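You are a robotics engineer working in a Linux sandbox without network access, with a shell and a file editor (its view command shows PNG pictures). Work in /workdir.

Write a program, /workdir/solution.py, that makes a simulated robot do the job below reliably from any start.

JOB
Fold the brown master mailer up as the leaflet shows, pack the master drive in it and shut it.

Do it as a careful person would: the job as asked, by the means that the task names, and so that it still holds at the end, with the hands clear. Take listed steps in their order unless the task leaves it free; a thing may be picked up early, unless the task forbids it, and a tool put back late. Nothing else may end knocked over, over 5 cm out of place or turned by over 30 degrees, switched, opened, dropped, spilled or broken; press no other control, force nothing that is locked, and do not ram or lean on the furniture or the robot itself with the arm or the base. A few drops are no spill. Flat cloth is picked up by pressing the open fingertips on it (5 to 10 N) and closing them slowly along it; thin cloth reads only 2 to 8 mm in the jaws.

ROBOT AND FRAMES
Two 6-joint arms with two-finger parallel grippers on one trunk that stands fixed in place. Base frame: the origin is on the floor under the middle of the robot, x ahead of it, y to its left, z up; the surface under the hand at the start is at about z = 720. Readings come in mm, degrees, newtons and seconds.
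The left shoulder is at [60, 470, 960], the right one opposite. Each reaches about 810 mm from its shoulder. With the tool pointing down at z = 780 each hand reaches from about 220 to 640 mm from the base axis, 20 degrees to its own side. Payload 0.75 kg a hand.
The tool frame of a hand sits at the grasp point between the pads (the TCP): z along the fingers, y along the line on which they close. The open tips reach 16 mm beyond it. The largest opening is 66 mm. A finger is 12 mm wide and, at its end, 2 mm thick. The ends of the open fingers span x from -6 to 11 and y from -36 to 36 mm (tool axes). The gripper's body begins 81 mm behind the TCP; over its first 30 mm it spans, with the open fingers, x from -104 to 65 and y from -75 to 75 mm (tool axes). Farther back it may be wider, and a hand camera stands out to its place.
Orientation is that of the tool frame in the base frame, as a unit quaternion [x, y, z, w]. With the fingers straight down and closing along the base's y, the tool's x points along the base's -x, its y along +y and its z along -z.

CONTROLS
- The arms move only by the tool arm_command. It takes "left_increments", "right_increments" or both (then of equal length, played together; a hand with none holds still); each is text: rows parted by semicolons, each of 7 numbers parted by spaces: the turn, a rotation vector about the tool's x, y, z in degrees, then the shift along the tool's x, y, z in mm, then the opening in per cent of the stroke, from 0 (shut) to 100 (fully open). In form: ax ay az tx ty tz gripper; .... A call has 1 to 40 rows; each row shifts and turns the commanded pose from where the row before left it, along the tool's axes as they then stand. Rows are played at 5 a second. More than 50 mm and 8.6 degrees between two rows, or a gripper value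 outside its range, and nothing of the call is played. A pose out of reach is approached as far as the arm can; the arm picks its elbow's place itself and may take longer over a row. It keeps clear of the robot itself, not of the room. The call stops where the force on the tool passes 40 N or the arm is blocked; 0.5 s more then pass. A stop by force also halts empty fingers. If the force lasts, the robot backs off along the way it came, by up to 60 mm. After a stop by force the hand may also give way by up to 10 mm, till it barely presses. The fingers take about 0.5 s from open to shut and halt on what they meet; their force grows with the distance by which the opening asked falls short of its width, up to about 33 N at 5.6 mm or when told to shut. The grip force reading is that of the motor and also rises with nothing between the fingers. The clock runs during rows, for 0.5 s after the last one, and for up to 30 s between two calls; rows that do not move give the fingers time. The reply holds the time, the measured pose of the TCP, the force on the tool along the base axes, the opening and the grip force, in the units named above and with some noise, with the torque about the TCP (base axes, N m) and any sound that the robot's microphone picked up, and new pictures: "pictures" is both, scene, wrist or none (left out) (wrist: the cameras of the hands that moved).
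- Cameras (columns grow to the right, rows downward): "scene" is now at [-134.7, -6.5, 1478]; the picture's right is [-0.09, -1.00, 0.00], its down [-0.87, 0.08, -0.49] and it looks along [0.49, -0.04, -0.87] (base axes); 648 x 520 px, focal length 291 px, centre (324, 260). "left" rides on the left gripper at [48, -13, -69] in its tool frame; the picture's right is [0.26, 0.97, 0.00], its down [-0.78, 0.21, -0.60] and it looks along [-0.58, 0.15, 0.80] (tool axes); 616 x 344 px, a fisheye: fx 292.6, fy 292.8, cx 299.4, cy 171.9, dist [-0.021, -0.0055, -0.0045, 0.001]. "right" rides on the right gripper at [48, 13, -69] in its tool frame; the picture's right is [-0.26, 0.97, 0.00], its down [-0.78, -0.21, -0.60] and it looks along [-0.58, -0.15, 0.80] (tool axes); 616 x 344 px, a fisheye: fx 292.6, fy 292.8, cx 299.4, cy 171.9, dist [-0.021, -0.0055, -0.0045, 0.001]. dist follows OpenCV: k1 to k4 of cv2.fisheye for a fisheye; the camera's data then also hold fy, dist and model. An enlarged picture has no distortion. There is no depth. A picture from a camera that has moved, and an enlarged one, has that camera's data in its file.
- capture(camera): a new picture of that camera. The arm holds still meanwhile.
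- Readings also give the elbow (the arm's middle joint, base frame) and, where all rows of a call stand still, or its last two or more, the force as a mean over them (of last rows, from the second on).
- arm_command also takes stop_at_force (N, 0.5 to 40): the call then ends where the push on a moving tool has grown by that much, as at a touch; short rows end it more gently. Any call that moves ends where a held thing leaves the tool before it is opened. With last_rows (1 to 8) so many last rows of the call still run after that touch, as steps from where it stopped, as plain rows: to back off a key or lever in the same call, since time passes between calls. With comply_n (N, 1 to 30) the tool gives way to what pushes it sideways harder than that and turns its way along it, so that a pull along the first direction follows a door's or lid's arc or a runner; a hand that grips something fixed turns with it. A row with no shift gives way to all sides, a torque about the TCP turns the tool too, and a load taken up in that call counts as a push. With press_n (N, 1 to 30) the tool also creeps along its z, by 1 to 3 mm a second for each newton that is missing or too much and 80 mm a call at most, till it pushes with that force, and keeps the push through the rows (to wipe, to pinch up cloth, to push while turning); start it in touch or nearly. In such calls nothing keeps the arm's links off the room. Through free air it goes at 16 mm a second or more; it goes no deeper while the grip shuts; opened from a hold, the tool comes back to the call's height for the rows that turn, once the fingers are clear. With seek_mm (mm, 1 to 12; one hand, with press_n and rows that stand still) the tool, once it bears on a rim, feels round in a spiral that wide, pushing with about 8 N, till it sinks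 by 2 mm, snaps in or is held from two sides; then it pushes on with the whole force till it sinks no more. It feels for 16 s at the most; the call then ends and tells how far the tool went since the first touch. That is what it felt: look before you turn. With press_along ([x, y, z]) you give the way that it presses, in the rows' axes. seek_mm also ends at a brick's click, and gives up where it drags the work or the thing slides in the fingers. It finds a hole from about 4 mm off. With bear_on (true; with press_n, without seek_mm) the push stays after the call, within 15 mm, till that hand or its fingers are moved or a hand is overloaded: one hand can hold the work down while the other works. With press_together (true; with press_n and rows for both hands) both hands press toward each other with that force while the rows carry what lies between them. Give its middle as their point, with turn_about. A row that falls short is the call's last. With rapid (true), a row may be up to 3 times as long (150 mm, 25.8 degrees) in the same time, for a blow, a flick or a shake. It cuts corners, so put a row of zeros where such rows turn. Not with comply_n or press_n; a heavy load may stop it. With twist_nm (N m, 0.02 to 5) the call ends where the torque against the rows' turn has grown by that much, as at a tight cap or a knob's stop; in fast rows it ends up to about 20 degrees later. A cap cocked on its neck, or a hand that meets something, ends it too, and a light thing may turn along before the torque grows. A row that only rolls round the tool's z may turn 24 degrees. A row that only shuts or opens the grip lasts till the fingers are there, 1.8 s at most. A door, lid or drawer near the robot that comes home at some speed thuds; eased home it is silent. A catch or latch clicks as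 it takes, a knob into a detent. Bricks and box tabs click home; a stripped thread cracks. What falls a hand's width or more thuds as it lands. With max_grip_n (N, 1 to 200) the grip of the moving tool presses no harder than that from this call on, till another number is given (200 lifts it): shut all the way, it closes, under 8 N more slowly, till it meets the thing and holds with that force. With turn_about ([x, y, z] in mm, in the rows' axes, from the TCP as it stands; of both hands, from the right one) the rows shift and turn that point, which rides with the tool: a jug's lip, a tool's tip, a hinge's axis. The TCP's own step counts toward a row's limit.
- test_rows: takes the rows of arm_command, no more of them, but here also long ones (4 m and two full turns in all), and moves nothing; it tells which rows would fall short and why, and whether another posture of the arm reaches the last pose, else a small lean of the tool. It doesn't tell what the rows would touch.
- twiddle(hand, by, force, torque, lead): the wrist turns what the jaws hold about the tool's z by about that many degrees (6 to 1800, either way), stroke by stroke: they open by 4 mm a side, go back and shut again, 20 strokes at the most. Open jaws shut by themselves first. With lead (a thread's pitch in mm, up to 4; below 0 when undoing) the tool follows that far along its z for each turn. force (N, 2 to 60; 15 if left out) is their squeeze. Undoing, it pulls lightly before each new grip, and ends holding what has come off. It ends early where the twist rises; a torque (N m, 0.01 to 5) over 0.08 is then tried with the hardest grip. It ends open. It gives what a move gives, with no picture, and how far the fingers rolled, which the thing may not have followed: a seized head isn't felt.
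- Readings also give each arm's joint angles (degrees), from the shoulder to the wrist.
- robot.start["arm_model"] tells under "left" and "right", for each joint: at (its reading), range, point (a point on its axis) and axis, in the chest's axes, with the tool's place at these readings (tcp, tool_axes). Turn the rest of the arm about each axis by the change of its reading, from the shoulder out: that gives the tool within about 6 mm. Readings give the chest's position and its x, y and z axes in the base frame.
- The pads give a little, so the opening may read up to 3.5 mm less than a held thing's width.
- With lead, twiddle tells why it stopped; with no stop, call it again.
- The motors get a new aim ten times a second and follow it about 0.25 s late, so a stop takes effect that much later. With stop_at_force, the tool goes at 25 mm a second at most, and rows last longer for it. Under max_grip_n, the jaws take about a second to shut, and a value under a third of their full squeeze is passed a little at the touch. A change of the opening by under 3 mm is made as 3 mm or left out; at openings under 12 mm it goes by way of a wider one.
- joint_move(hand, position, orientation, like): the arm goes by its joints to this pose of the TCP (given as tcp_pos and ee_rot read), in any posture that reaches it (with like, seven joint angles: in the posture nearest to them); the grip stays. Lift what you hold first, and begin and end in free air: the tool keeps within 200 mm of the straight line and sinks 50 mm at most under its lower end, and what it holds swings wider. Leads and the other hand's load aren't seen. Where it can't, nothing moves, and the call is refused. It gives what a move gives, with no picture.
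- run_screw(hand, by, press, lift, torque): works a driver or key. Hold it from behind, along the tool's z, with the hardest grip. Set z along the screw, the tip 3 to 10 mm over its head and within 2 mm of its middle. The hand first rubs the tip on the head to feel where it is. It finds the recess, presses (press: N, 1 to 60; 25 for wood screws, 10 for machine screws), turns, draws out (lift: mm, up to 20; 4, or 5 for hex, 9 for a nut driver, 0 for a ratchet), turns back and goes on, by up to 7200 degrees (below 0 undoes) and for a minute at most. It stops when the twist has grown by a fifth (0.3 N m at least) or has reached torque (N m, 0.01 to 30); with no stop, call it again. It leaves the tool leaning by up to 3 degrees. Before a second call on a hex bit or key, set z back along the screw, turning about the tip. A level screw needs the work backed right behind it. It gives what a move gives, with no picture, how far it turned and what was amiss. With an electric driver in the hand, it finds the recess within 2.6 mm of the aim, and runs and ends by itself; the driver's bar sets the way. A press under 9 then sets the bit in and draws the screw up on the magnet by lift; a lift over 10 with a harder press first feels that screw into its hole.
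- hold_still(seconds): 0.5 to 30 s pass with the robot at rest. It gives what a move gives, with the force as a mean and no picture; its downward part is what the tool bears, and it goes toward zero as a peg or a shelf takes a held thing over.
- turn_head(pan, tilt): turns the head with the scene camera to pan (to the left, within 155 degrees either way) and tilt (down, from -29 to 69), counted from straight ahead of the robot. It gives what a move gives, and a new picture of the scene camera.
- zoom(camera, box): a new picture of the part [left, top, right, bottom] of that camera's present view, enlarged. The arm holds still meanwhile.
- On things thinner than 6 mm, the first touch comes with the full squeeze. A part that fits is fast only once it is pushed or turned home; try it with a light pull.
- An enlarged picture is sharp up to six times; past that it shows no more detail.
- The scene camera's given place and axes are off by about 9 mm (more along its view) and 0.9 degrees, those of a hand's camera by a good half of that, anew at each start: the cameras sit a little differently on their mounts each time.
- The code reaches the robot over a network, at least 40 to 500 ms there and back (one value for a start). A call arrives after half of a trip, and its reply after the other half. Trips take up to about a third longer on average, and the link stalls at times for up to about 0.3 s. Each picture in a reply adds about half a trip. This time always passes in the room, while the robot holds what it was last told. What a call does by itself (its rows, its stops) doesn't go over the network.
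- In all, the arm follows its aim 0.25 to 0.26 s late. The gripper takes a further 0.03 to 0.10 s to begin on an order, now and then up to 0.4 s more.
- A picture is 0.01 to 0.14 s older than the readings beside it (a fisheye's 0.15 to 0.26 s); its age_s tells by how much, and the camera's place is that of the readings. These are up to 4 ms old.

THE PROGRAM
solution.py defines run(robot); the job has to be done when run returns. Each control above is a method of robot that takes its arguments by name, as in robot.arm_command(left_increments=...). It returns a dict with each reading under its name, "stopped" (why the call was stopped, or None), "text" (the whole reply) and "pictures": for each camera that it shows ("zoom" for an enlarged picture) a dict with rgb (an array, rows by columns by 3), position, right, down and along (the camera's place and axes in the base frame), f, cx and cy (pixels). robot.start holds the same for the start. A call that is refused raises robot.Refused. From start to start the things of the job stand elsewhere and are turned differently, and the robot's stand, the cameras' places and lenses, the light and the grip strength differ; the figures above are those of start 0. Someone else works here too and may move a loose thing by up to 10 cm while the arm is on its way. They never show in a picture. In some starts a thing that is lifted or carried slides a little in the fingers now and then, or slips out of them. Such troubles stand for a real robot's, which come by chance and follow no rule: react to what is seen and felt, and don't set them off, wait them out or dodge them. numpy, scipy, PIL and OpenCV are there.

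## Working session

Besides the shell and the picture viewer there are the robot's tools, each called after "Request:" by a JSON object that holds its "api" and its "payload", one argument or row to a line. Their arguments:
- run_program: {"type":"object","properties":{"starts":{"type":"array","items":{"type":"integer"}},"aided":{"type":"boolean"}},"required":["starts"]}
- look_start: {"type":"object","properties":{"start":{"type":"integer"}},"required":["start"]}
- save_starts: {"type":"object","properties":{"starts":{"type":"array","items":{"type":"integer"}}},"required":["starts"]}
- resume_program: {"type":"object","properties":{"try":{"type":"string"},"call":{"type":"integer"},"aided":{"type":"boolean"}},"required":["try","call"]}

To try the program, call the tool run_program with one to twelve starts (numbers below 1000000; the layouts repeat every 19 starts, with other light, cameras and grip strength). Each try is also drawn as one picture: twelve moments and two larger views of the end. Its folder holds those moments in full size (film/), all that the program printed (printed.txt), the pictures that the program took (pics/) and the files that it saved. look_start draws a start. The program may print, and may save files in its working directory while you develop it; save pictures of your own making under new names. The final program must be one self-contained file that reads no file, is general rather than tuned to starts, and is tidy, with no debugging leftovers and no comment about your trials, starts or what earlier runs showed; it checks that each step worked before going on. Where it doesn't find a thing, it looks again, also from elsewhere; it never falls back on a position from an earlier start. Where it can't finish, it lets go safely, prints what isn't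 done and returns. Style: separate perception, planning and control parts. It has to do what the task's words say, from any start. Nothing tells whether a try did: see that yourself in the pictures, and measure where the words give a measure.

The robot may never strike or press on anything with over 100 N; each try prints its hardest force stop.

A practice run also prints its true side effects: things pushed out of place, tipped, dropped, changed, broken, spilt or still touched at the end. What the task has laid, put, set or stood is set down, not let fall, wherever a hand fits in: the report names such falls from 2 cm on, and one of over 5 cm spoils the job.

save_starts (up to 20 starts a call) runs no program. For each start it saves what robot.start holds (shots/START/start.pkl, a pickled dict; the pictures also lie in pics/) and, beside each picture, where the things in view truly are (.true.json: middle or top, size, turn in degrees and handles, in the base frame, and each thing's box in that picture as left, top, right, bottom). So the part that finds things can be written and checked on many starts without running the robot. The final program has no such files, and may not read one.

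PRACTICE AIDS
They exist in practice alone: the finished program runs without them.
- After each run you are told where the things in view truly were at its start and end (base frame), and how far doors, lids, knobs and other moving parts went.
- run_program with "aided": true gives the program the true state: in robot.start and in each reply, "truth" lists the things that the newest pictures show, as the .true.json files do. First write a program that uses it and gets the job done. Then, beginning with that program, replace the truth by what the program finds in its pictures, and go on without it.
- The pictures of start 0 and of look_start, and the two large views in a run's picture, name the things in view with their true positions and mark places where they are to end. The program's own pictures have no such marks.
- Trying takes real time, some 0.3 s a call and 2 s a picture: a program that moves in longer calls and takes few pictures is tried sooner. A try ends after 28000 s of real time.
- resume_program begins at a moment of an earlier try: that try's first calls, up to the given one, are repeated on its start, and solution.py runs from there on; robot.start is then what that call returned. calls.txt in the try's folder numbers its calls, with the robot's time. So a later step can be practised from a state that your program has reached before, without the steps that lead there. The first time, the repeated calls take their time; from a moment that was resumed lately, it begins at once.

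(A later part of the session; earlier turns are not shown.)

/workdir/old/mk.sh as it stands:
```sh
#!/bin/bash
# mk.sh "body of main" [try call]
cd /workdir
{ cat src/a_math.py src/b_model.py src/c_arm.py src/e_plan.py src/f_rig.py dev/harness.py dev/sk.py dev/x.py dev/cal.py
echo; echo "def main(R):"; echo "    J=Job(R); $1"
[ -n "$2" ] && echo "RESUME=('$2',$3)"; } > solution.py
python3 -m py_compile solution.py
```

Request:
{"api": "run_program", "payload": {
  "starts": [101,110,87,113,117,118,123,131],
  "aided": true
}}

```text
start 101: the program ran to its end; ended at 646 s after 235 calls; force stops 0; side effects: none; picture: runs/047_start101/film.png
truly, at the start (base frame, mm): brown master mailer middle [278.0, 118.0, 721.0], turned -83.0 degrees; master drive middle [467.0, -90.0, 730.0], turned 107.0 degrees; brown master mailer inside top [282.0, 118.0, 723.0], turned -83.0 degrees; brown master mailer right wall top middle [295.0, -26.0, 721.0], turned to 0.0 degrees (shut 90.0, open 0.0); brown master mailer right inner wall middle [299.0, -55.0, 721.0], turned to 0.0 degrees (shut 90.0, open 0.0); brown master mailer right outer wall middle [292.0, 3.0, 721.0], turned to -0.0 degrees (shut 90.0, open 0.0); brown master mailer right front ear middle [210.0, -1.0, 721.0], turned to -0.0 degrees (shut 90.0, open 0.0); brown master mailer right back ear middle [372.0, 18.0, 721.0], turned to 0.0 degrees (shut 90.0, open 0.0); brown master mailer left lid wing middle [432.0, 232.0, 721.0], turned to 0.0 degrees (shut 90.0, open 0.0); brown master mailer front wall middle [196.0, 108.0, 721.0], turned to 0.0 degrees (shut 90.0, open 0.0); brown master mailer left back ear middle [347.0, 236.0, 721.0], turned to 0.0 degrees (shut 90.0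, open 0.0); brown master mailer back wall middle [361.0, 127.0, 721.0], turned to -0.0 degrees (shut 90.0, open 0.0); brown master mailer right lid wing middle [454.0, 41.0, 721.0], turned to 0.0 degrees (shut 90.0, open 0.0); brown master mailer left inner wall middle [258.0, 291.0, 721.0], turned to 0.0 degrees (shut 90.0, open 0.0); brown master mailer left wall top middle [262.0, 261.0, 721.0], turned to 0.0 degrees (shut 90.0, open 0.0); microphone grille middle [270.0, -295.0, 753.0], turned -90.0 degrees
truly, at the end (base frame, mm): brown master mailer middle [346.0, 37.0, 721.0], turned -87.0 degrees; master drive middle [347.0, 34.0, 733.0], turned 93.0 degrees; brown master mailer inside top [350.0, 37.0, 723.0], turned -87.0 degrees; microphone grille middle [270.0, -295.0, 753.0], turned -90.0 degrees; microphone capsule middle [360.0, -295.0, 745.0], turned -90.0 degrees; microphone sleeve middle [450.0, -295.0, 768.0], turned -90.0 degrees; brown master mailer left wall top middle [341.0, 122.0, 775.0], turned to 80.7 degrees (shut 90.0, open 0.0); valve microphone chassis middle [380.0, -435.0, 796.0], turned -90.0 degrees; brown master mailer left outer wall middle [341.0, 125.0, 748.0], turned to 89.5 degrees (shut 90.0, open 0.0); brown master mailer left front ear middle [309.0, 120.0, 747.0], turned to 89.5 degrees (shut 90.0, open 0.0); brown master mailer left inner wall middle [342.0, 118.0, 750.0], turned to 98.5 degrees (shut 90.0, open 0.0); brown master mailer right wall top middle [351.0, -48.0, 775.0], turned to 83.1 degrees (shut 90.0, open 0.0); brown master mailer left lid wing middle [342.0, 111.0, 753.0], turned to 99.5 degrees (shut 90.0, open 0.0); brown master mailer left back ear middle [372.0, 124.0, 746.0], turned to 89.5 degrees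 (shut 90.0, open 0.0); brown master mailer right front ear middle [319.0, -50.0, 747.0], turned to 89.5 degrees (shut 90.0, open 0.0); brown master mailer right outer wall middle [351.0, -51.0, 748.0], turned to 89.5 degrees (shut 90.0, open 0.0)
truly, parts that move: brown master mailer right wall top turns from 90 (shut) to 0 (open) degrees: 0 at the start, -7.6 to 99.1 on the way, 83.1 at the end; brown master mailer right inner wall turns from 90 (shut) to 0 (open) degrees: 0 at the start, -5.5 to 97.2 on the way, 96.1 at the end; brown master mailer right outer wall turns from 90 (shut) to 0 (open) degrees: -0 at the start, -0 to 90.6 on the way, 89.5 at the end; brown master mailer right front ear turns from 90 (shut) to 0 (open) degrees: -0 at the start, -27.8 to 152.3 on the way, 89.5 at the end; brown master mailer right back ear turns from 90 (shut) to 0 (open) degrees: 0 at the start, -19.9 to 162.6 on the way, 89.5 at the end; brown master mailer left lid wing turns from 90 (shut) to 0 (open) degrees: 0 at the start, -34.9 to 172 on the way, 99.5 at the end; brown master mailer front wall turns from 90 (shut) to 0 (open) degrees: 0 at the start, -0.1 to 148.1 on the way, 89.2 at the end; brown master mailer left back ear turns from 90 (shut) to 0 (open) degrees: 0 at the start, -41.9 to 162.6 on the way, 89.5 at the end
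The mailer is folded, packed and shut.

start 110: the program ran to its end; ended at 608 s after 243 calls; force stops 0; side effects: none; picture: runs/047_start110/film.png
truly, at the start (base frame, mm): brown master mailer middle [290.0, 245.0, 721.0], turned -53.0 degrees; master drive middle [440.0, 25.0, 730.0], turned 52.0 degrees; brown master mailer inside top [293.0, 247.0, 723.0], turned -53.0 degrees; brown master mailer right front ear middle [290.0, 108.0, 721.0], turned to -0.0 degrees (shut 90.0, open 0.0); brown master mailer right inner wall middle [394.0, 105.0, 721.0], turned to 0.0 degrees (shut 90.0, open 0.0); brown master mailer right wall top middle [377.0, 128.0, 721.0], turned to 0.0 degrees (shut 90.0, open 0.0); brown master mailer right outer wall middle [359.0, 152.0, 721.0], turned to -0.0 degrees (shut 90.0, open 0.0); brown master mailer front wall middle [224.0, 195.0, 721.0], turned to 0.0 degrees (shut 90.0, open 0.0); brown master mailer left lid wing middle [366.0, 421.0, 721.0], turned to 0.0 degrees (shut 90.0, open 0.0); brown master mailer left back ear middle [290.0, 381.0, 721.0], turned to 0.0 degrees (shut 90.0, open 0.0); brown master mailer lid middle [422.0, 343.0, 721.0], turned to -0.0 degrees (shut 90.0, open 0.0); brown master mailer right back ear middle [421.0, 206.0, 721.0], turned to 0.0 degrees (shut 90.0, open 0.0); brown master mailer tuck flap middle [484.0, 389.0, 721.0], turned to -0.0 degrees (shut 90.0, open 0.0); brown master mailer back wall middle [357.0, 294.0, 721.0], turned to -0.0 degrees (shut 90.0, open 0.0); brown master mailer left outer wall middle [222.0, 337.0, 721.0], turned to -0.0 degrees (shut 90.0, open 0.0); brown master mailer left wall top middle [204.0, 361.0, 721.0], turned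 to 0.0 degrees (shut 90.0, open 0.0)
truly, at the end (base frame, mm): brown master mailer middle [362.0, 58.0, 721.0], turned -86.0 degrees; master drive middle [367.0, 53.0, 733.0], turned 94.0 degrees; brown master mailer inside top [366.0, 58.0, 723.0], turned -86.0 degrees; microphone sleeve middle [400.0, -245.0, 768.0], turned -90.0 degrees; microphone grille middle [220.0, -245.0, 753.0], turned -90.0 degrees; microphone capsule middle [310.0, -245.0, 745.0], turned -90.0 degrees; valve microphone chassis middle [330.0, -385.0, 796.0], turned -90.0 degrees; brown master mailer left wall top middle [357.0, 143.0, 775.0], turned to 79.7 degrees (shut 90.0, open 0.0); brown master mailer left outer wall middle [357.0, 146.0, 748.0], turned to 89.6 degrees (shut 90.0, open 0.0); brown master mailer left front ear middle [325.0, 141.0, 747.0], turned to 89.5 degrees (shut 90.0, open 0.0); brown master mailer left inner wall middle [357.0, 139.0, 750.0], turned to 99.4 degrees (shut 90.0, open 0.0); brown master mailer left lid wing middle [358.0, 131.0, 753.0], turned to 102.1 degrees (shut 90.0, open 0.0); brown master mailer left back ear middle [388.0, 145.0, 746.0], turned to 89.5 degrees (shut 90.0, open 0.0); brown master mailer right wall top middle [368.0, -27.0, 775.0], turned to 82.3 degrees (shut 90.0, open 0.0); brown master mailer right front ear middle [336.0, -29.0, 747.0], turned to 89.5 degrees (shut 90.0, open 0.0); brown master mailer right outer wall middle [368.0, -30.0, 748.0], turned to 89.5 degrees (shut 90.0, open 0.0)
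truly, parts that move: brown master mailer right front ear turns from 90 (shut) to 0 (open) degrees: -0 at the start, -17.1 to 172 on the way, 89.5 at the end; brown master mailer right inner wall turns from 90 (shut) to 0 (open) degrees: 0 at the start, -7.4 to 98 on the way, 96.9 at the end; brown master mailer right wall top turns from 90 (shut) to 0 (open) degrees: 0 at the start, -10.3 to 98.3 on the way, 82.3 at the end; brown master mailer right outer wall turns from 90 (shut) to 0 (open) degrees: -0 at the start, -0.1 to 90.6 on the way, 89.5 at the end; brown master mailer front wall turns from 90 (shut) to 0 (open) degrees: 0 at the start, -0.1 to 144.2 on the way, 89.3 at the end; brown master mailer left lid wing turns from 90 (shut) to 0 (open) degrees: 0 at the start, -33.9 to 172 on the way, 102.1 at the end; brown master mailer left back ear turns from 90 (shut) to 0 (open) degrees: 0 at the start, -37.3 to 160.6 on the way, 89.5 at the end; brown master mailer lid turns from 90 (shut) to 0 (open) degrees: -0 at the start, -75.4 to 91.3 on the way, 91.3 at the end
The mailer is folded, packed and shut.

start 87: the program ran to its end; ended at 696 s after 237 calls; force stops 0; side effects: none; picture: runs/047_start87/film.png
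truly, at the start (base frame, mm): brown master mailer middle [286.0, 143.0, 721.0], turned -82.0 degrees; master drive middle [261.0, -158.0, 730.0], turned -126.0 degrees; brown master mailer inside top [290.0, 144.0, 723.0], turned -82.0 degrees; brown master mailer right inner wall middle [310.0, -29.0, 721.0], turned to 0.0 degrees (shut 90.0, open 0.0); brown master mailer right wall top middle [306.0, 0.0, 721.0], turned to 0.0 degrees (shut 90.0, open 0.0); brown master mailer right outer wall middle [302.0, 29.0, 721.0], turned to -0.0 degrees (shut 90.0, open 0.0); brown master mailer right front ear middle [220.0, 23.0, 721.0], turned to -0.0 degrees (shut 90.0, open 0.0); brown master mailer left back ear middle [351.0, 263.0, 721.0], turned to 0.0 degrees (shut 90.0, open 0.0); brown master mailer left lid wing middle [436.0, 261.0, 721.0], turned to 0.0 degrees (shut 90.0, open 0.0); brown master mailer right back ear middle [382.0, 46.0, 721.0], turned to 0.0 degrees (shut 90.0, open 0.0); brown master mailer left wall top middle [266.0, 286.0, 721.0], turned to 0.0 degrees (shut 90.0, open 0.0); brown master mailer left inner wall middle [262.0, 316.0, 721.0], turned to 0.0 degrees (shut 90.0, open 0.0); brown master mailer left outer wall middle [270.0, 257.0, 721.0], turned to -0.0 degrees (shut 90.0, open 0.0); brown master mailer back wall middle [368.0, 155.0, 721.0], turned to -0.0 degrees (shut 90.0, open 0.0); brown master mailer lid middle [449.0, 166.0, 721.0], turned to -0.0 degrees (shut 90.0, open 0.0); brown master mailer front wall middle [204.0, 131.0, 721.0], turned to 0.0 degrees (shut 90.0, open 0.0)
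truly, at the end (base frame, mm): brown master mailer middle [348.0, 47.0, 721.0], turned -86.0 degrees; master drive middle [351.0, 42.0, 733.0], turned -87.0 degrees; brown master mailer inside top [352.0, 47.0, 723.0], turned -86.0 degrees; microphone grille middle [270.0, -295.0, 753.0], turned -90.0 degrees; microphone capsule middle [360.0, -295.0, 745.0], turned -90.0 degrees; microphone sleeve middle [450.0, -295.0, 768.0], turned -90.0 degrees; brown master mailer left wall top middle [342.0, 132.0, 775.0], turned to 79.5 degrees (shut 90.0, open 0.0); valve microphone chassis middle [380.0, -435.0, 796.0], turned -90.0 degrees; brown master mailer left outer wall middle [342.0, 135.0, 748.0], turned to 89.6 degrees (shut 90.0, open 0.0); brown master mailer left front ear middle [310.0, 130.0, 747.0], turned to 89.5 degrees (shut 90.0, open 0.0); brown master mailer left inner wall middle [342.0, 128.0, 750.0], turned to 99.6 degrees (shut 90.0, open 0.0); brown master mailer left lid wing middle [343.0, 120.0, 753.0], turned to 99.8 degrees (shut 90.0, open 0.0); brown master mailer left back ear middle [373.0, 134.0, 746.0], turned to 89.5 degrees (shut 90.0, open 0.0); brown master mailer right wall top middle [353.0, -38.0, 775.0], turned to 80.8 degrees (shut 90.0, open 0.0); brown master mailer right front ear middle [321.0, -40.0, 747.0], turned to 89.5 degrees (shut 90.0, open 0.0); brown master mailer right outer wall middle [353.0, -41.0, 748.0], turned to 89.5 degrees (shut 90.0, open 0.0)
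truly, parts that move: brown master mailer right inner wall turns from 90 (shut) to 0 (open) degrees: 0 at the start, -6 to 100.4 on the way, 98.4 at the end; brown master mailer right wall top turns from 90 (shut) to 0 (open) degrees: 0 at the start, -8.1 to 98.4 on the way, 80.8 at the end; brown master mailer right outer wall turns from 90 (shut) to 0 (open) degrees: -0 at the start, -0.1 to 90.6 on the way, 89.5 at the end; brown master mailer right front ear turns from 90 (shut) to 0 (open) degrees: -0 at the start, -27.9 to 172 on the way, 89.5 at the end; brown master mailer left back ear turns from 90 (shut) to 0 (open) degrees: 0 at the start, -36.8 to 160.4 on the way, 89.5 at the end; brown master mailer left lid wing turns from 90 (shut) to 0 (open) degrees: 0 at the start, -35.3 to 172 on the way, 99.8 at the end; brown master mailer right back ear turns from 90 (shut) to 0 (open) degrees: 0 at the start, -17.6 to 164.4 on the way, 89.5 at the end; brown master mailer left wall top turns from 90 (shut) to 0 (open) degrees: 0 at the start, 0 to 99.2 on the way, 79.5 at the end
The mailer is folded, packed and shut.

start 113: the program ran to its end; ended at 676 s after 246 calls; force stops 0; side effects: none; picture: runs/047_start113/film.png
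truly, at the start (base frame, mm): brown master mailer middle [339.0, 217.0, 721.0], turned -109.0 degrees; master drive middle [331.0, -109.0, 730.0], turned -55.0 degrees; brown master mailer inside top [343.0, 215.0, 723.0], turned -109.0 degrees; brown master mailer left inner wall middle [395.0, 382.0, 721.0], turned to 0.0 degrees (shut 90.0, open 0.0); brown master mailer left wall top middle [385.0, 354.0, 721.0], turned to 0.0 degrees (shut 90.0, open 0.0); brown master mailer left outer wall middle [376.0, 326.0, 721.0], turned to -0.0 degrees (shut 90.0, open 0.0); brown master mailer left front ear middle [297.0, 346.0, 721.0], turned to -0.0 degrees (shut 90.0, open 0.0); brown master mailer right inner wall middle [284.0, 51.0, 721.0], turned to 0.0 degrees (shut 90.0, open 0.0); brown master mailer left back ear middle [452.0, 294.0, 721.0], turned to 0.0 degrees (shut 90.0, open 0.0); brown master mailer right wall top middle [293.0, 79.0, 721.0], turned to 0.0 degrees (shut 90.0, open 0.0); brown master mailer right outer wall middle [303.0, 107.0, 721.0], turned to -0.0 degrees (shut 90.0, open 0.0); brown master mailer right back ear middle [382.0, 87.0, 721.0], turned to 0.0 degrees (shut 90.0, open 0.0); brown master mailer right front ear middle [227.0, 139.0, 721.0], turned to -0.0 degrees (shut 90.0, open 0.0); brown master mailer front wall middle [261.0, 243.0, 721.0], turned to 0.0 degrees (shut 90.0, open 0.0); brown master mailer left lid wing middle [527.0, 255.0, 721.0], turned to 0.0 degrees (shut 90.0, open 0.0); brown master mailer back wall middle [418.0, 190.0, 721.0], turned to -0.0 degrees (shut 90.0, open 0.0)
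truly, at the end (base frame, mm): brown master mailer middle [349.0, 52.0, 721.0], turned -86.0 degrees; brown master mailer inside top [353.0, 52.0, 723.0], turned -86.0 degrees; microphone grille middle [270.0, -245.0, 753.0], turned -90.0 degrees; microphone capsule middle [360.0, -245.0, 745.0], turned -90.0 degrees; microphone sleeve middle [450.0, -245.0, 768.0], turned -90.0 degrees; valve microphone chassis middle [380.0, -385.0, 796.0], turned -90.0 degrees; brown master mailer left wall top middle [343.0, 137.0, 775.0], turned to 80.7 degrees (shut 90.0, open 0.0); brown master mailer left outer wall middle [343.0, 140.0, 748.0], turned to 89.5 degrees (shut 90.0, open 0.0); brown master mailer left front ear middle [311.0, 135.0, 747.0], turned to 89.5 degrees (shut 90.0, open 0.0); brown master mailer left inner wall middle [344.0, 133.0, 750.0], turned to 98.4 degrees (shut 90.0, open 0.0); brown master mailer left lid wing middle [344.0, 126.0, 753.0], turned to 99.0 degrees (shut 90.0, open 0.0); brown master mailer left back ear middle [375.0, 139.0, 746.0], turned to 89.5 degrees (shut 90.0, open 0.0); brown master mailer right wall top middle [354.0, -33.0, 775.0], turned to 84.4 degrees (shut 90.0, open 0.0); brown master mailer right front ear middle [322.0, -35.0, 747.0], turned to 89.5 degrees (shut 90.0, open 0.0); brown master mailer right outer wall middle [354.0, -36.0, 748.0], turned to 89.5 degrees (shut 90.0, open 0.0); brown master mailer right inner wall middle [354.0, -29.0, 749.0], turned to 94.8 degrees (shut 90.0, open 0.0)
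truly, parts that move: brown master mailer left inner wall turns from 90 (shut) to 0 (open) degrees: 0 at the start, 0 to 99.3 on the way, 98.4 at the end; brown master mailer left wall top turns from 90 (shut) to 0 (open) degrees: 0 at the start, 0 to 99.5 on the way, 80.7 at the end; brown master mailer left outer wall turns from 90 (shut) to 0 (open) degrees: -0 at the start, -0 to 90.6 on the way, 89.5 at the end; brown master mailer left front ear turns from 90 (shut) to 0 (open) degrees: -0 at the start, -20.2 to 165.3 on the way, 89.5 at the end; brown master mailer right inner wall turns from 90 (shut) to 0 (open) degrees: 0 at the start, -4.6 to 95.2 on the way, 94.8 at the end; brown master mailer left back ear turns from 90 (shut) to 0 (open) degrees: 0 at the start, -39.1 to 158.6 on the way, 89.5 at the end; brown master mailer right wall top turns from 90 (shut) to 0 (open) degrees: 0 at the start, -6.3 to 98 on the way, 84.4 at the end; brown master mailer right outer wall turns from 90 (shut) to 0 (open) degrees: -0 at the start, -0.1 to 90.6 on the way, 89.5 at the end
The mailer is folded, packed and shut.

start 117: the program ran to its end; ended at 631 s after 251 calls; force stops 0; side effects: none; picture: runs/047_start117/film.png
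truly, at the start (base frame, mm): brown master mailer middle [303.0, 135.0, 721.0], turned -63.0 degrees; master drive middle [293.0, -152.0, 730.0], turned -99.0 degrees; brown master mailer inside top [306.0, 137.0, 723.0], turned -63.0 degrees; brown master mailer right inner wall middle [381.0, -20.0, 721.0], turned to 0.0 degrees (shut 90.0, open 0.0); brown master mailer right wall top middle [367.0, 6.0, 721.0], turned to 0.0 degrees (shut 90.0, open 0.0); brown master mailer right front ear middle [279.0, 1.0, 721.0], turned to -0.0 degrees (shut 90.0, open 0.0); brown master mailer right outer wall middle [354.0, 33.0, 721.0], turned to -0.0 degrees (shut 90.0, open 0.0); brown master mailer right back ear middle [425.0, 74.0, 721.0], turned to 0.0 degrees (shut 90.0, open 0.0); brown master mailer left lid wing middle [408.0, 296.0, 721.0], turned to 0.0 degrees (shut 90.0, open 0.0); brown master mailer front wall middle [229.0, 98.0, 721.0], turned to 0.0 degrees (shut 90.0, open 0.0); brown master mailer left back ear middle [327.0, 270.0, 721.0], turned to 0.0 degrees (shut 90.0, open 0.0); brown master mailer lid middle [450.0, 209.0, 721.0], turned to -0.0 degrees (shut 90.0, open 0.0); brown master mailer tuck flap middle [519.0, 244.0, 721.0], turned to -0.0 degrees (shut 90.0, open 0.0); brown master mailer right lid wing middle [494.0, 123.0, 721.0], turned to 0.0 degrees (shut 90.0, open 0.0); brown master mailer back wall middle [377.0, 173.0, 721.0], turned to -0.0 degrees (shut 90.0, open 0.0); microphone grille middle [270.0, -345.0, 753.0], turned -90.0 degrees
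truly, at the end (base frame, mm): brown master mailer middle [343.0, 46.0, 721.0], turned -85.0 degrees; master drive middle [346.0, 41.0, 733.0], turned -86.0 degrees; brown master mailer inside top [347.0, 46.0, 723.0], turned -85.0 degrees; microphone grille middle [270.0, -345.0, 753.0], turned -90.0 degrees; microphone capsule middle [360.0, -345.0, 745.0], turned -90.0 degrees; microphone sleeve middle [450.0, -345.0, 768.0], turned -90.0 degrees; brown master mailer left wall top middle [336.0, 131.0, 775.0], turned to 79.6 degrees (shut 90.0, open 0.0); brown master mailer left outer wall middle [336.0, 134.0, 748.0], turned to 89.6 degrees (shut 90.0, open 0.0); brown master mailer left front ear middle [304.0, 128.0, 747.0], turned to 89.5 degrees (shut 90.0, open 0.0); brown master mailer left inner wall middle [337.0, 127.0, 750.0], turned to 99.5 degrees (shut 90.0, open 0.0); brown master mailer left lid wing middle [337.0, 120.0, 753.0], turned to 98.8 degrees (shut 90.0, open 0.0); brown master mailer right wall top middle [350.0, -39.0, 775.0], turned to 81.1 degrees (shut 90.0, open 0.0); brown master mailer left back ear middle [368.0, 133.0, 746.0], turned to 89.5 degrees (shut 90.0, open 0.0); brown master mailer right front ear middle [318.0, -41.0, 747.0], turned to 89.5 degrees (shut 90.0, open 0.0); brown master mailer right outer wall middle [350.0, -42.0, 748.0], turned to 89.5 degrees (shut 90.0, open 0.0); brown master mailer right inner wall middle [350.0, -35.0, 750.0], turned to 98.0 degrees (shut 90.0, open 0.0)
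truly, parts that move: brown master mailer right inner wall turns from 90 (shut) to 0 (open) degrees: 0 at the start, -6.6 to 99.5 on the way, 98 at the end; brown master mailer right wall top turns from 90 (shut) to 0 (open) degrees: 0 at the start, -8.8 to 98.4 on the way, 81.1 at the end; brown master mailer right front ear turns from 90 (shut) to 0 (open) degrees: -0 at the start, -27.8 to 172 on the way, 89.5 at the end; brown master mailer right outer wall turns from 90 (shut) to 0 (open) degrees: -0 at the start, -0.1 to 90.6 on the way, 89.5 at the end; brown master mailer right back ear turns from 90 (shut) to 0 (open) degrees: 0 at the start, -19.5 to 164.1 on the way, 89.5 at the end; brown master mailer left lid wing turns from 90 (shut) to 0 (open) degrees: 0 at the start, -34.4 to 172 on the way, 98.8 at the end; brown master mailer front wall turns from 90 (shut) to 0 (open) degrees: 0 at the start, -0.1 to 148.3 on the way, 89.1 at the end; brown master mailer left back ear turns from 90 (shut) to 0 (open) degrees: 0 at the start, -41.6 to 162.8 on the way, 89.5 at the end
The mailer is folded, packed and shut.

start 118: the program ran to its end; ended at 613 s after 245 calls; force stops 0; side effects: none; picture: runs/047_start118/film.png
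truly, at the start (base frame, mm): brown master mailer middle [293.0, 35.0, 721.0], turned -111.0 degrees; master drive middle [366.0, -249.0, 730.0], turned 8.0 degrees; brown master mailer inside top [297.0, 34.0, 723.0], turned -111.0 degrees; microphone sleeve middle [400.0, -445.0, 768.0], turned -90.0 degrees; brown master mailer right lid wing middle [414.0, -113.0, 721.0], turned to 0.0 degrees (shut 90.0, open 0.0); microphone capsule middle [310.0, -445.0, 745.0], turned -90.0 degrees; brown master mailer right back ear middle [331.0, -96.0, 721.0], turned to 0.0 degrees (shut 90.0, open 0.0); microphone grille middle [220.0, -445.0, 753.0], turned -90.0 degrees; brown master mailer right inner wall middle [232.0, -128.0, 721.0], turned to 0.0 degrees (shut 90.0, open 0.0); brown master mailer left outer wall middle [333.0, 143.0, 721.0], turned to -0.0 degrees (shut 90.0, open 0.0); brown master mailer left wall top middle [344.0, 171.0, 721.0], turned to 0.0 degrees (shut 90.0, open 0.0); brown master mailer right wall top middle [242.0, -101.0, 721.0], turned to 0.0 degrees (shut 90.0, open 0.0); brown master mailer left back ear middle [408.0, 109.0, 721.0], turned to 0.0 degrees (shut 90.0, open 0.0); brown master mailer left inner wall middle [354.0, 198.0, 721.0], turned to 0.0 degrees (shut 90.0, open 0.0); brown master mailer left front ear middle [255.0, 166.0, 721.0], turned to -0.0 degrees (shut 90.0, open 0.0); brown master mailer right outer wall middle [253.0, -73.0, 721.0], turned to -0.0 degrees (shut 90.0, open 0.0)
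truly, at the end (base frame, mm): brown master mailer middle [342.0, 54.0, 721.0], turned -90.0 degrees; master drive middle [340.0, 51.0, 733.0], turned 90.0 degrees; brown master mailer inside top [346.0, 54.0, 723.0], turned -90.0 degrees; brown master mailer left wall top middle [342.0, 140.0, 775.0], turned to 82.2 degrees (shut 90.0, open 0.0); microphone grille middle [220.0, -445.0, 753.0], turned -90.0 degrees; microphone sleeve middle [400.0, -445.0, 768.0], turned -90.0 degrees; brown master mailer left outer wall middle [342.0, 143.0, 748.0], turned to 89.5 degrees (shut 90.0, open 0.0); brown master mailer left front ear middle [310.0, 140.0, 747.0], turned to 89.5 degrees (shut 90.0, open 0.0); brown master mailer left inner wall middle [342.0, 136.0, 749.0], turned to 97.0 degrees (shut 90.0, open 0.0); brown master mailer left lid wing middle [342.0, 127.0, 753.0], turned to 102.2 degrees (shut 90.0, open 0.0); microphone capsule middle [310.0, -445.0, 745.0], turned -90.0 degrees; brown master mailer left back ear middle [373.0, 139.0, 746.0], turned to 89.5 degrees (shut 90.0, open 0.0); brown master mailer right wall top middle [342.0, -31.0, 775.0], turned to 85.6 degrees (shut 90.0, open 0.0); brown master mailer right outer wall middle [342.0, -34.0, 748.0], turned to 89.5 degrees (shut 90.0, open 0.0); brown master mailer right front ear middle [310.0, -31.0, 747.0], turned to 89.5 degrees (shut 90.0, open 0.0); brown master mailer right inner wall middle [342.0, -27.0, 749.0], turned to 93.6 degrees (shut 90.0, open 0.0)
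truly, parts that move: brown master mailer right lid wing turns from 90 (shut) to 0 (open) degrees: 0 at the start, -0.8 to 172 on the way, 97.8 at the end; brown master mailer right back ear turns from 90 (shut) to 0 (open) degrees: 0 at the start, -19.2 to 160.5 on the way, 89.5 at the end; brown master mailer right inner wall turns from 90 (shut) to 0 (open) degrees: 0 at the start, -1.9 to 93.7 on the way, 93.6 at the end; brown master mailer left outer wall turns from 90 (shut) to 0 (open) degrees: -0 at the start, -0.1 to 90.6 on the way, 89.5 at the end; brown master mailer left wall top turns from 90 (shut) to 0 (open) degrees: 0 at the start, 0 to 99.2 on the way, 82.2 at the end; brown master mailer right wall top turns from 90 (shut) to 0 (open) degrees: 0 at the start, -2.8 to 98.8 on the way, 85.6 at the end; brown master mailer left back ear turns from 90 (shut) to 0 (open) degrees: 0 at the start, -41.1 to 167.5 on the way, 89.5 at the end; brown master mailer left inner wall turns from 90 (shut) to 0 (open) degrees: 0 at the start, 0 to 97.9 on the way, 97 at the end
The mailer is folded, packed and shut.

start 123: the program ran to its end; ended at 643 s after 260 calls; force stops 0; side effects: none; picture: runs/047_start123/film.png
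truly, at the start (base frame, mm): brown master mailer middle [283.0, 114.0, 721.0], turned -130.0 degrees; master drive middle [472.0, -147.0, 730.0], turned -13.0 degrees; brown master mailer inside top [286.0, 111.0, 723.0], turned -130.0 degrees; brown master mailer right lid wing middle [349.0, -66.0, 721.0], turned to 0.0 degrees (shut 90.0, open 0.0); brown master mailer left outer wall middle [357.0, 202.0, 721.0], turned to -0.0 degrees (shut 90.0, open 0.0); brown master mailer left wall top middle [376.0, 225.0, 721.0], turned to 0.0 degrees (shut 90.0, open 0.0); brown master mailer left inner wall middle [394.0, 248.0, 721.0], turned to 0.0 degrees (shut 90.0, open 0.0); brown master mailer right back ear middle [276.0, -23.0, 721.0], turned to 0.0 degrees (shut 90.0, open 0.0); brown master mailer left front ear middle [290.0, 250.0, 721.0], turned to -0.0 degrees (shut 90.0, open 0.0); brown master mailer left back ear middle [416.0, 146.0, 721.0], turned to 0.0 degrees (shut 90.0, open 0.0); brown master mailer lid middle [410.0, 9.0, 721.0], turned to -0.0 degrees (shut 90.0, open 0.0); brown master mailer tuck flap middle [470.0, -41.0, 721.0], turned to -0.0 degrees (shut 90.0, open 0.0); brown master mailer back wall middle [347.0, 61.0, 721.0], turned to -0.0 degrees (shut 90.0, open 0.0); brown master mailer front wall middle [220.0, 167.0, 721.0], turned to 0.0 degrees (shut 90.0, open 0.0); brown master mailer right outer wall middle [210.0, 25.0, 721.0], turned to -0.0 degrees (shut 90.0, open 0.0); brown master mailer right wall top middle [191.0, 2.0, 721.0], turned to 0.0 degrees (shut 90.0, open 0.0)
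truly, at the end (base frame, mm): brown master mailer middle [331.0, 49.0, 721.0], turned -91.0 degrees; master drive middle [327.0, 50.0, 733.0], turned -91.0 degrees; brown master mailer inside top [335.0, 49.0, 723.0], turned -91.0 degrees; microphone sleeve middle [400.0, -345.0, 768.0], turned -90.0 degrees; microphone grille middle [220.0, -345.0, 753.0], turned -90.0 degrees; microphone capsule middle [310.0, -345.0, 745.0], turned -90.0 degrees; brown master mailer left wall top middle [333.0, 134.0, 775.0], turned to 83.3 degrees (shut 90.0, open 0.0); brown master mailer left outer wall middle [333.0, 137.0, 748.0], turned to 89.5 degrees (shut 90.0, open 0.0); brown master mailer right wall top middle [329.0, -36.0, 775.0], turned to 82.7 degrees (shut 90.0, open 0.0); brown master mailer left front ear middle [301.0, 135.0, 747.0], turned to 89.5 degrees (shut 90.0, open 0.0); brown master mailer left inner wall middle [333.0, 130.0, 749.0], turned to 95.8 degrees (shut 90.0, open 0.0); brown master mailer left lid wing middle [333.0, 122.0, 753.0], turned to 102.0 degrees (shut 90.0, open 0.0); brown master mailer left back ear middle [364.0, 133.0, 746.0], turned to 89.5 degrees (shut 90.0, open 0.0); brown master mailer right outer wall middle [329.0, -40.0, 748.0], turned to 89.5 degrees (shut 90.0, open 0.0); valve microphone chassis middle [330.0, -485.0, 796.0], turned -90.0 degrees; brown master mailer right front ear middle [297.0, -36.0, 747.0], turned to 89.5 degrees (shut 90.0, open 0.0)
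truly, parts that move: brown master mailer right lid wing turns from 90 (shut) to 0 (open) degrees: 0 at the start, -0.5 to 172 on the way, 98.9 at the end; brown master mailer left outer wall turns from 90 (shut) to 0 (open) degrees: -0 at the start, -4.2 to 90.6 on the way, 89.5 at the end; brown master mailer left wall top turns from 90 (shut) to 0 (open) degrees: 0 at the start, 0 to 99.5 on the way, 83.3 at the end; brown master mailer left inner wall turns from 90 (shut) to 0 (open) degrees: 0 at the start, 0 to 96.7 on the way, 95.8 at the end; brown master mailer right back ear turns from 90 (shut) to 0 (open) degrees: 0 at the start, -14.9 to 152.4 on the way, 89.5 at the end; brown master mailer left front ear turns from 90 (shut) to 0 (open) degrees: -0 at the start, -17.7 to 165 on the way, 89.5 at the end; brown master mailer left back ear turns from 90 (shut) to 0 (open) degrees: 0 at the start, -32.4 to 154.8 on the way, 89.5 at the end; brown master mailer lid turns from 90 (shut) to 0 (open) degrees: -0 at the start, -74.1 to 91.1 on the way, 91.1 at the end
folding the left ears in: the back ear does not stay in
The mailer is folded, packed and shut.

start 131: the program ran to its end; ended at 609 s after 243 calls; force stops 0; side effects: none; picture: runs/047_start131/film.png
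truly, at the start (base frame, mm): brown master mailer middle [249.0, 205.0, 721.0], turned -124.0 degrees; master drive middle [384.0, -76.0, 730.0], turned -141.0 degrees; brown master mailer inside top [252.0, 203.0, 723.0], turned -124.0 degrees; brown master mailer right back ear middle [256.0, 69.0, 721.0], turned to 0.0 degrees (shut 90.0, open 0.0); brown master mailer right lid wing middle [333.0, 33.0, 721.0], turned to 0.0 degrees (shut 90.0, open 0.0); brown master mailer right outer wall middle [185.0, 109.0, 721.0], turned to -0.0 degrees (shut 90.0, open 0.0); brown master mailer right wall top middle [168.0, 85.0, 721.0], turned to 0.0 degrees (shut 90.0, open 0.0); brown master mailer back wall middle [318.0, 159.0, 721.0], turned to -0.0 degrees (shut 90.0, open 0.0); brown master mailer lid middle [386.0, 114.0, 721.0], turned to -0.0 degrees (shut 90.0, open 0.0); brown master mailer right inner wall middle [152.0, 60.0, 721.0], turned to 0.0 degrees (shut 90.0, open 0.0); brown master mailer tuck flap middle [450.0, 71.0, 721.0], turned to -0.0 degrees (shut 90.0, open 0.0); brown master mailer left lid wing middle [440.0, 193.0, 721.0], turned to 0.0 degrees (shut 90.0, open 0.0); brown master mailer left back ear middle [378.0, 251.0, 721.0], turned to 0.0 degrees (shut 90.0, open 0.0); brown master mailer front wall middle [180.0, 251.0, 721.0], turned to 0.0 degrees (shut 90.0, open 0.0); brown master mailer left inner wall middle [345.0, 350.0, 721.0], turned to 0.0 degrees (shut 90.0, open 0.0); brown master mailer left outer wall middle [313.0, 301.0, 721.0], turned to -0.0 degrees (shut 90.0, open 0.0)
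truly, at the end (base frame, mm): brown master mailer middle [339.0, 42.0, 721.0], turned -90.0 degrees; master drive middle [337.0, 43.0, 733.0], turned -89.0 degrees; brown master mailer inside top [343.0, 42.0, 723.0], turned -90.0 degrees; microphone grille middle [220.0, -295.0, 753.0], turned -90.0 degrees; microphone sleeve middle [400.0, -295.0, 768.0], turned -90.0 degrees; microphone capsule middle [310.0, -295.0, 745.0], turned -90.0 degrees; brown master mailer left wall top middle [338.0, 127.0, 775.0], turned to 79.6 degrees (shut 90.0, open 0.0); valve microphone chassis middle [330.0, -435.0, 796.0], turned -90.0 degrees; brown master mailer right wall top middle [339.0, -43.0, 775.0], turned to 83.0 degrees (shut 90.0, open 0.0); brown master mailer left outer wall middle [338.0, 131.0, 748.0], turned to 89.6 degrees (shut 90.0, open 0.0); brown master mailer left front ear middle [306.0, 127.0, 747.0], turned to 89.5 degrees (shut 90.0, open 0.0); brown master mailer left inner wall middle [338.0, 124.0, 750.0], turned to 99.5 degrees (shut 90.0, open 0.0); brown master mailer left lid wing middle [338.0, 115.0, 753.0], turned to 102.0 degrees (shut 90.0, open 0.0); brown master mailer left back ear middle [369.0, 127.0, 746.0], turned to 89.5 degrees (shut 90.0, open 0.0); brown master mailer right outer wall middle [339.0, -46.0, 748.0], turned to 89.5 degrees (shut 90.0, open 0.0); brown master mailer right front ear middle [307.0, -43.0, 747.0], turned to 89.5 degrees (shut 90.0, open 0.0)
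truly, parts that move: brown master mailer right back ear turns from 90 (shut) to 0 (open) degrees: 0 at the start, -20.8 to 157.7 on the way, 89.5 at the end; brown master mailer right lid wing turns from 90 (shut) to 0 (open) degrees: 0 at the start, -1.1 to 172 on the way, 102.2 at the end; brown master mailer right outer wall turns from 90 (shut) to 0 (open) degrees: -0 at the start, -0 to 90.6 on the way, 89.5 at the end; brown master mailer right wall top turns from 90 (shut) to 0 (open) degrees: 0 at the start, -6.8 to 98 on the way, 83 at the end; brown master mailer back wall turns from 90 (shut) to 0 (open) degrees: -0 at the start, -0.1 to 152.6 on the way, 91.2 at the end; brown master mailer lid turns from 90 (shut) to 0 (open) degrees: -0 at the start, -77.2 to 91.2 on the way, 91.2 at the end; brown master mailer right inner wall turns from 90 (shut) to 0 (open) degrees: 0 at the start, -5 to 97.5 on the way, 96.2 at the end; brown master mailer tuck flap turns from 90 (shut) to 0 (open) degrees: -0 at the start, -1.1 to 117.1 on the way, 88.3 at the end
The mailer is folded, packed and shut.
```

```bash
cd /workdir; rm -rf /tmp/src_v6; cp -r src /tmp/src_v6; wc -l src/*.py; ls runs | tail -12; cat dev/mk.sh
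```

```text
  126 src/a_math.py
   81 src/b_model.py
   93 src/c_arm.py
  438 src/d_see.py
  384 src/e_plan.py
  158 src/f_rig.py
  579 src/g_job.py
 1859 total
045_start113
045_start87
045_start88
046_start110
047_start101
047_start110
047_start113
047_start117
047_start118
047_start123
047_start131
047_start87
#!/bin/bash
# mk.sh ["extra code"] [try call]
cd /workdir
{ cat src/[a-g]_*.py dev/harness.py; echo "$1"
[ -n "$2" ] && echo "RESUME=('$2',$3)"; } > solution.py
python3 -m py_compile solution.py
```

```bash
cd /workdir; cat src/a_math.py src/b_model.py
```

```text
"""Fold the roll-end mailer, pack the drive in it and shut it.

Parts: geometry and models, perception, planning (tool paths) and control.
Lengths are in mm, angles in degrees and forces in newtons.
"""
import copy
import itertools
import re

import cv2
import numpy as np
from scipy.ndimage import map_coordinates
from scipy.spatial.transform import Rotation

# ======================================================================
# Geometry
# ======================================================================

TABLE_Z = 720.0
UP = np.array([0.0, 0.0, 1.0])
LEFT, RIGHT = -1, 1


class Trouble(Exception):
    """A step could not be done."""


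class Slip(Trouble):
    """A move was stopped because a held thing left the fingers."""


def require(condition, problem):
    if not condition:
        raise Trouble(problem)


def steps(first, last, size):
    return np.linspace(first, last, max(1, int(np.ceil(abs(last - first) / size))) + 1)


def sind(a):
    return np.sin(np.radians(a))


def cosd(a):
    return np.cos(np.radians(a))


def unit(v):
    v = np.asarray(v, float)
    return v / np.linalg.norm(v)


def at_most(v, length):
    return v * length / max(length, np.linalg.norm(v))


def cross(a, b):
    return np.array([a[1] * b[2] - a[2] * b[1], a[2] * b[0] - a[0] * b[2], a[0] * b[1] - a[1] * b[0]])


def wrap(angle, period=360.0):
    return (angle + period / 2) % period - period / 2


def frame(rot=np.eye(3), pos=(0, 0, 0)):
    out = np.eye(4)
    out[:3, :3], out[:3, 3] = rot, pos
    return out


def shift(*pos):
    return frame(pos=pos)


def turn(axis, angle, about=(0, 0, 0)):
    """Turn by an angle about a unit axis through a point."""
    x, y, z = axis
    skew = np.array([[0, -z, y], [z, 0, -x], [-y, x, 0]], float)
    rot = np.eye(3) + sind(angle) * skew + (1 - cosd(angle)) * skew @ skew
    return frame(rot, about - rot @ about)


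def inverse(pose):
    return frame(pose[:3, :3].T, -pose[:3, :3].T @ pose[:3, 3])


def apply(pose, points):
    return np.asarray(points, float) @ pose[:3, :3].T + pose[:3, 3]


def rotvec(rot):
    return np.degrees(Rotation.from_matrix(rot).as_rotvec())


def spin(vector):
    return Rotation.from_rotvec(np.radians(vector)).as_matrix()


def on_table(x, y, yaw):
    return shift(x, y, TABLE_Z) @ turn(UP, yaw)


def yaw_of(pose):
    return np.degrees(np.arctan2(pose[1, 0], pose[0, 0]))


def part_way(start, goal, part):
    """A pose on the table, between two others."""
    x, y = start[:2, 3] + (goal[:2, 3] - start[:2, 3]) * part
    return on_table(x, y, yaw_of(start) + yaw_of(inverse(start) @ goal) * part)


def near(pose, other, distance, angle):
    between = inverse(pose) @ other
    return np.linalg.norm(between[:3, 3]) < distance and abs(yaw_of(between)) < angle


def block(xs, ys, zs):
    return np.array(list(itertools.product(xs, ys, zs)), float)


def filled(corners):
    """The corners of a convex solid, and points between them."""
    return np.vstack([(corners[:, None] * part + corners * (1 - part)).reshape(-1, 3) for part in (0.25, 0.5)])


# ======================================================================
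# The mailer and the drive: u runs to the right, v towards the lid, z up from the table
# ======================================================================

CARD = 3.0
MID = CARD / 2
HALF_LENGTH, HALF_WIDTH, WALL = 88.3, 56.5, 53.0
LID_HINGE, TUCK_HINGE, TUCK_END = 109.6, 219.2, 266.0
EAR_HINGE, WING_HINGE, WING_EDGE, SIDE_EDGE = 84.8, 77.0, 119.5, 197.0
TOP_HINGE, INNER_HINGE = 141.2, 148.1
FRONT, BACK = -1, 1
EAR = {FRONT: "front ear", BACK: "back ear"}
DRIVE = np.vstack([block((-43, 43), (-22, 22), (5, 16)) + 5 * unit(outward)
                   for outward in block(*[(-1, 0, 1)] * 3) if outward.any()])
CUT_EDGES = {"front": block(steps(-82, 82, 2), [-109.5], [MID]),
             **{(EAR[FRONT], side): block(side * steps(94, 112, 1), [-106.5], [MID]) for side in (LEFT, RIGHT)}}


def mirrored(outline):
    return [(-u, v) for u, v in reversed(outline)]


def whole(half):
    return half + mirrored(half)


def make_panels():
    """Panel name -> (parent, point on its crease, outward direction, outline in the flat blank)."""
    panels = {
        "base": (None, None, None, whole([(88.3, -56.5), (88.3, 56.5)])),
        "front": ("base", (0, -HALF_WIDTH), (0, -1),
                  whole([(0.1, -99), (5, -100.5), (8.6, -104), (10.2, -109.5), (84.8, -109.5), (84.8, -56.5)])),
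        "back": ("base", (0, HALF_WIDTH), (0, 1), whole([(84.8, 56.5), (84.8, 109.6)])),
        "lid": ("back", (0, LID_HINGE), (0, 1), whole([(77, 109.6), (77, 219.2)])),
        "tuck": ("lid", (0, TUCK_HINGE), (0, 1),
                 whole([(71.5, 219.2), (71.5, 245), (69, 254), (62, 262), (52, 266)])),
    }
    ear = [(84.8, 59.6), (132, 59.6), (135.6, 63), (135.6, 91.5), (111, 105.8), (84.8, 107.5)]
    right_half = {
        "back ear": ("back", EAR_HINGE, ear),
        "front ear": ("front", EAR_HINGE, [(u, -v) for u, v in reversed(ear)]),
        "outer": ("base", HALF_LENGTH, [(88.3, -58), (141.2, -58), (141.2, 58), (88.3, 58)]),
        "top": ("outer", TOP_HINGE, [(141.2, -54.5), (148.1, -54.5), (148.1, 54.5), (141.2, 54.5)]),
        "inner": ("top", INNER_HINGE, [(148.1, -54.5), (197, -51.3), (197, 51.3), (148.1, 54.5)]),
        "wing": ("lid", WING_HINGE, [(77, 113), (88, 114.5), (101, 128), (111, 142.5), (119.5, 158.5),
                                     (119.5, 198), (77, 213)]),
    }
    for side in (LEFT, RIGHT):
        for name, (parent, hinge, outline) in right_half.items():
            parent = (parent, side) if parent in right_half else parent
            panels[name, side] = (parent, (side * hinge, 0), (side, 0), outline if side > 0 else mirrored(outline))
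    return panels


PANELS = make_panels()


def panel_pose(name, angles):
    """Takes points of the flat blank to where they lie at these crease angles."""
    parent, hinge, outward, _ = PANELS[name]
    if parent is None:
        return np.eye(4)
    fold = turn((outward[1], -outward[0], 0), angles.get(name, 0.0), np.array([*hinge, MID]))
    return panel_pose(parent, angles) @ fold


def panel_point(name, angles, u, v, z=0.0):
    return apply(panel_pose(name, angles), (u, v, z))


def slab(outline, low, high):
    return np.array([(u, v, z) for z in (low, high) for u, v in outline], float)


SLABS = {name: slab(panel[3], 0, CARD) for name, panel in PANELS.items()}


def mailer_solids(pose, angles):
    return [apply(pose @ panel_pose(name, angles), corners) for name, corners in SLABS.items()]
```

```bash
cd /workdir; cat src/c_arm.py
```

```text
# ======================================================================
# The arms
# ======================================================================

HAND = {LEFT: "left", RIGHT: "right"}
TIP = np.array([3.0, 0.0, 16.0])
STROKE = 66.0
JOINTS = [0, 1, 3, 4, 5, 6]
STIFFNESS = np.radians([80, 265, 227, 60, 100, 30]) * 1000  # N mm per degree
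BENCH = on_table(380, 30, -90)  # the middle of the space that both hands reach, with axes like the mailer's
PLATFORM = block((60, 178), (-380, 380), (760, 833))
HAND_BODY = [block((-27, 27), (-76, 76), (-102, -72)), block((-30, 30), (-30, 30), (-230, -100)),
             block((-115, -25), (-24, 24), (-144, -97)), block((25, 66), (-22, 22), (-93, -62))]
FINGER_SECTIONS = [(16, (-2, 8), (0, 1.5)), (-20, (-15, 15.3), (4, 18)), (-75, (-26, 35), (5, 32))]


def hand_solids(gap):
    """Convex parts of a hand in its tool frame; the first two are the fingertips."""
    return [np.vstack([block(xs, finger * (np.array(ys) + gap / 2), [z]) for z, xs, ys in FINGER_SECTIONS[i:i + 2]])
            for i in (0, 1) for finger in (1, -1)] + HAND_BODY


OPEN_HAND = np.unique(np.vstack([filled(part) for part in hand_solids(STROKE)]), axis=0)


class Kinematics:
    """Forward and inverse kinematics of one arm, from the robot's own arm model."""

    def __init__(self, model, chest):
        self.home = np.array(model["at"])[JOINTS]
        self.points = np.array(model["point"])[JOINTS] + chest
        self.axes = np.array([unit(model["axis"][j]) for j in JOINTS])
        self.limits = np.array(model["range"])[JOINTS]
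        left, _, right = np.linalg.svd(np.array(model["tool_axes"]).T)
        self.tool = frame(left @ right, np.array(model["tcp"]) + chest)

    def corrected(self, offsets):
        """The same arm, with joints that truly stand by these angles beyond their readings."""
        arm = copy.copy(self)
        arm.home = self.home - offsets
        return arm

    def chain(self, q):
        """The tool's pose, and each joint's axis and a point on it."""
        pose, axes, points = np.eye(4), [], []
        for axis, point, angle in zip(self.axes, self.points, q - self.home):
            axes.append(pose[:3, :3] @ axis)
            points.append(apply(pose, point))
            pose = pose @ turn(axis, angle, point)
        return pose @ self.tool, np.array(axes), np.array(points)

    def solve(self, goal, q):
        """Joint angles for a tool pose, next to q, and the distance by which they miss it."""
        q = np.array(q, float)
        for _ in range(60):
            pose, axes, points = self.chain(q)
            error = np.r_[goal[:3, 3] - pose[:3, 3], 200 * np.radians(rotvec(goal[:3, :3] @ pose[:3, :3].T))]
            if np.abs(error).max() < 0.01:
                break
            jacobian = np.vstack([np.cross(axes, pose[:3, 3] - points).T, 200 * axes.T])
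            step = np.degrees(np.linalg.solve(jacobian.T @ jacobian + 4 * np.eye(6), jacobian.T @ error))
            q += step * min(1.0, 17 / np.abs(step).max())
        return q, np.abs(error).max()

    def follow(self, goal, q):
        """Joint angles for a tool pose, next to q, and whether the arm can take them."""
        q, miss = self.solve(goal, q)
        low, high = self.limits.T
        return q, miss < 0.5 and q[2] > 8 and (q > low + 2).all() and (q < high - 2).all()

    def posture(self, goal):
        """Joint angles for a tool pose with the wrist bent down, and whether the arm can take them."""
        for roll in (0, 120, -120):
            q = self.solve(goal, (40, 35, 85, 20, 65, roll))[0]
            q, fits = self.follow(goal, np.r_[q[:5], wrap(q[5])])
            if fits and q[4] > 0:
                return q, True
        return q, False

    def droop(self, q):
        """Per joint: how far it sags under the arm's weight, and half the width of its friction band."""
        pose, axes, points = self.chain(q)
        mass = [0.7 * points[4] + 0.3 * pose[:3, 3] if j < 3 else pose[:3, 3] for j in range(6)]
        lever = np.array([cross(mass[j] - points[j], (0, 0, -1)) @ axes[j] for j in range(6)])
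        sag = np.array([0, lever[1] / 453, lever[2] / 541, 0.04 + 0.0038 * lever[3], -0.03, 0.04])
        band = np.array([0.13, abs(lever[1]) / 579, abs(lever[2]) / 541, 0.32, 0.22, 0.22])
        return sag, band

    def give(self, q, force, at):
        """How far each joint gives way when a point of the tool pushes with this force."""
        pose, axes, points = self.chain(q)
        return np.cross(axes, apply(pose, at) - points) @ force / STIFFNESS
```

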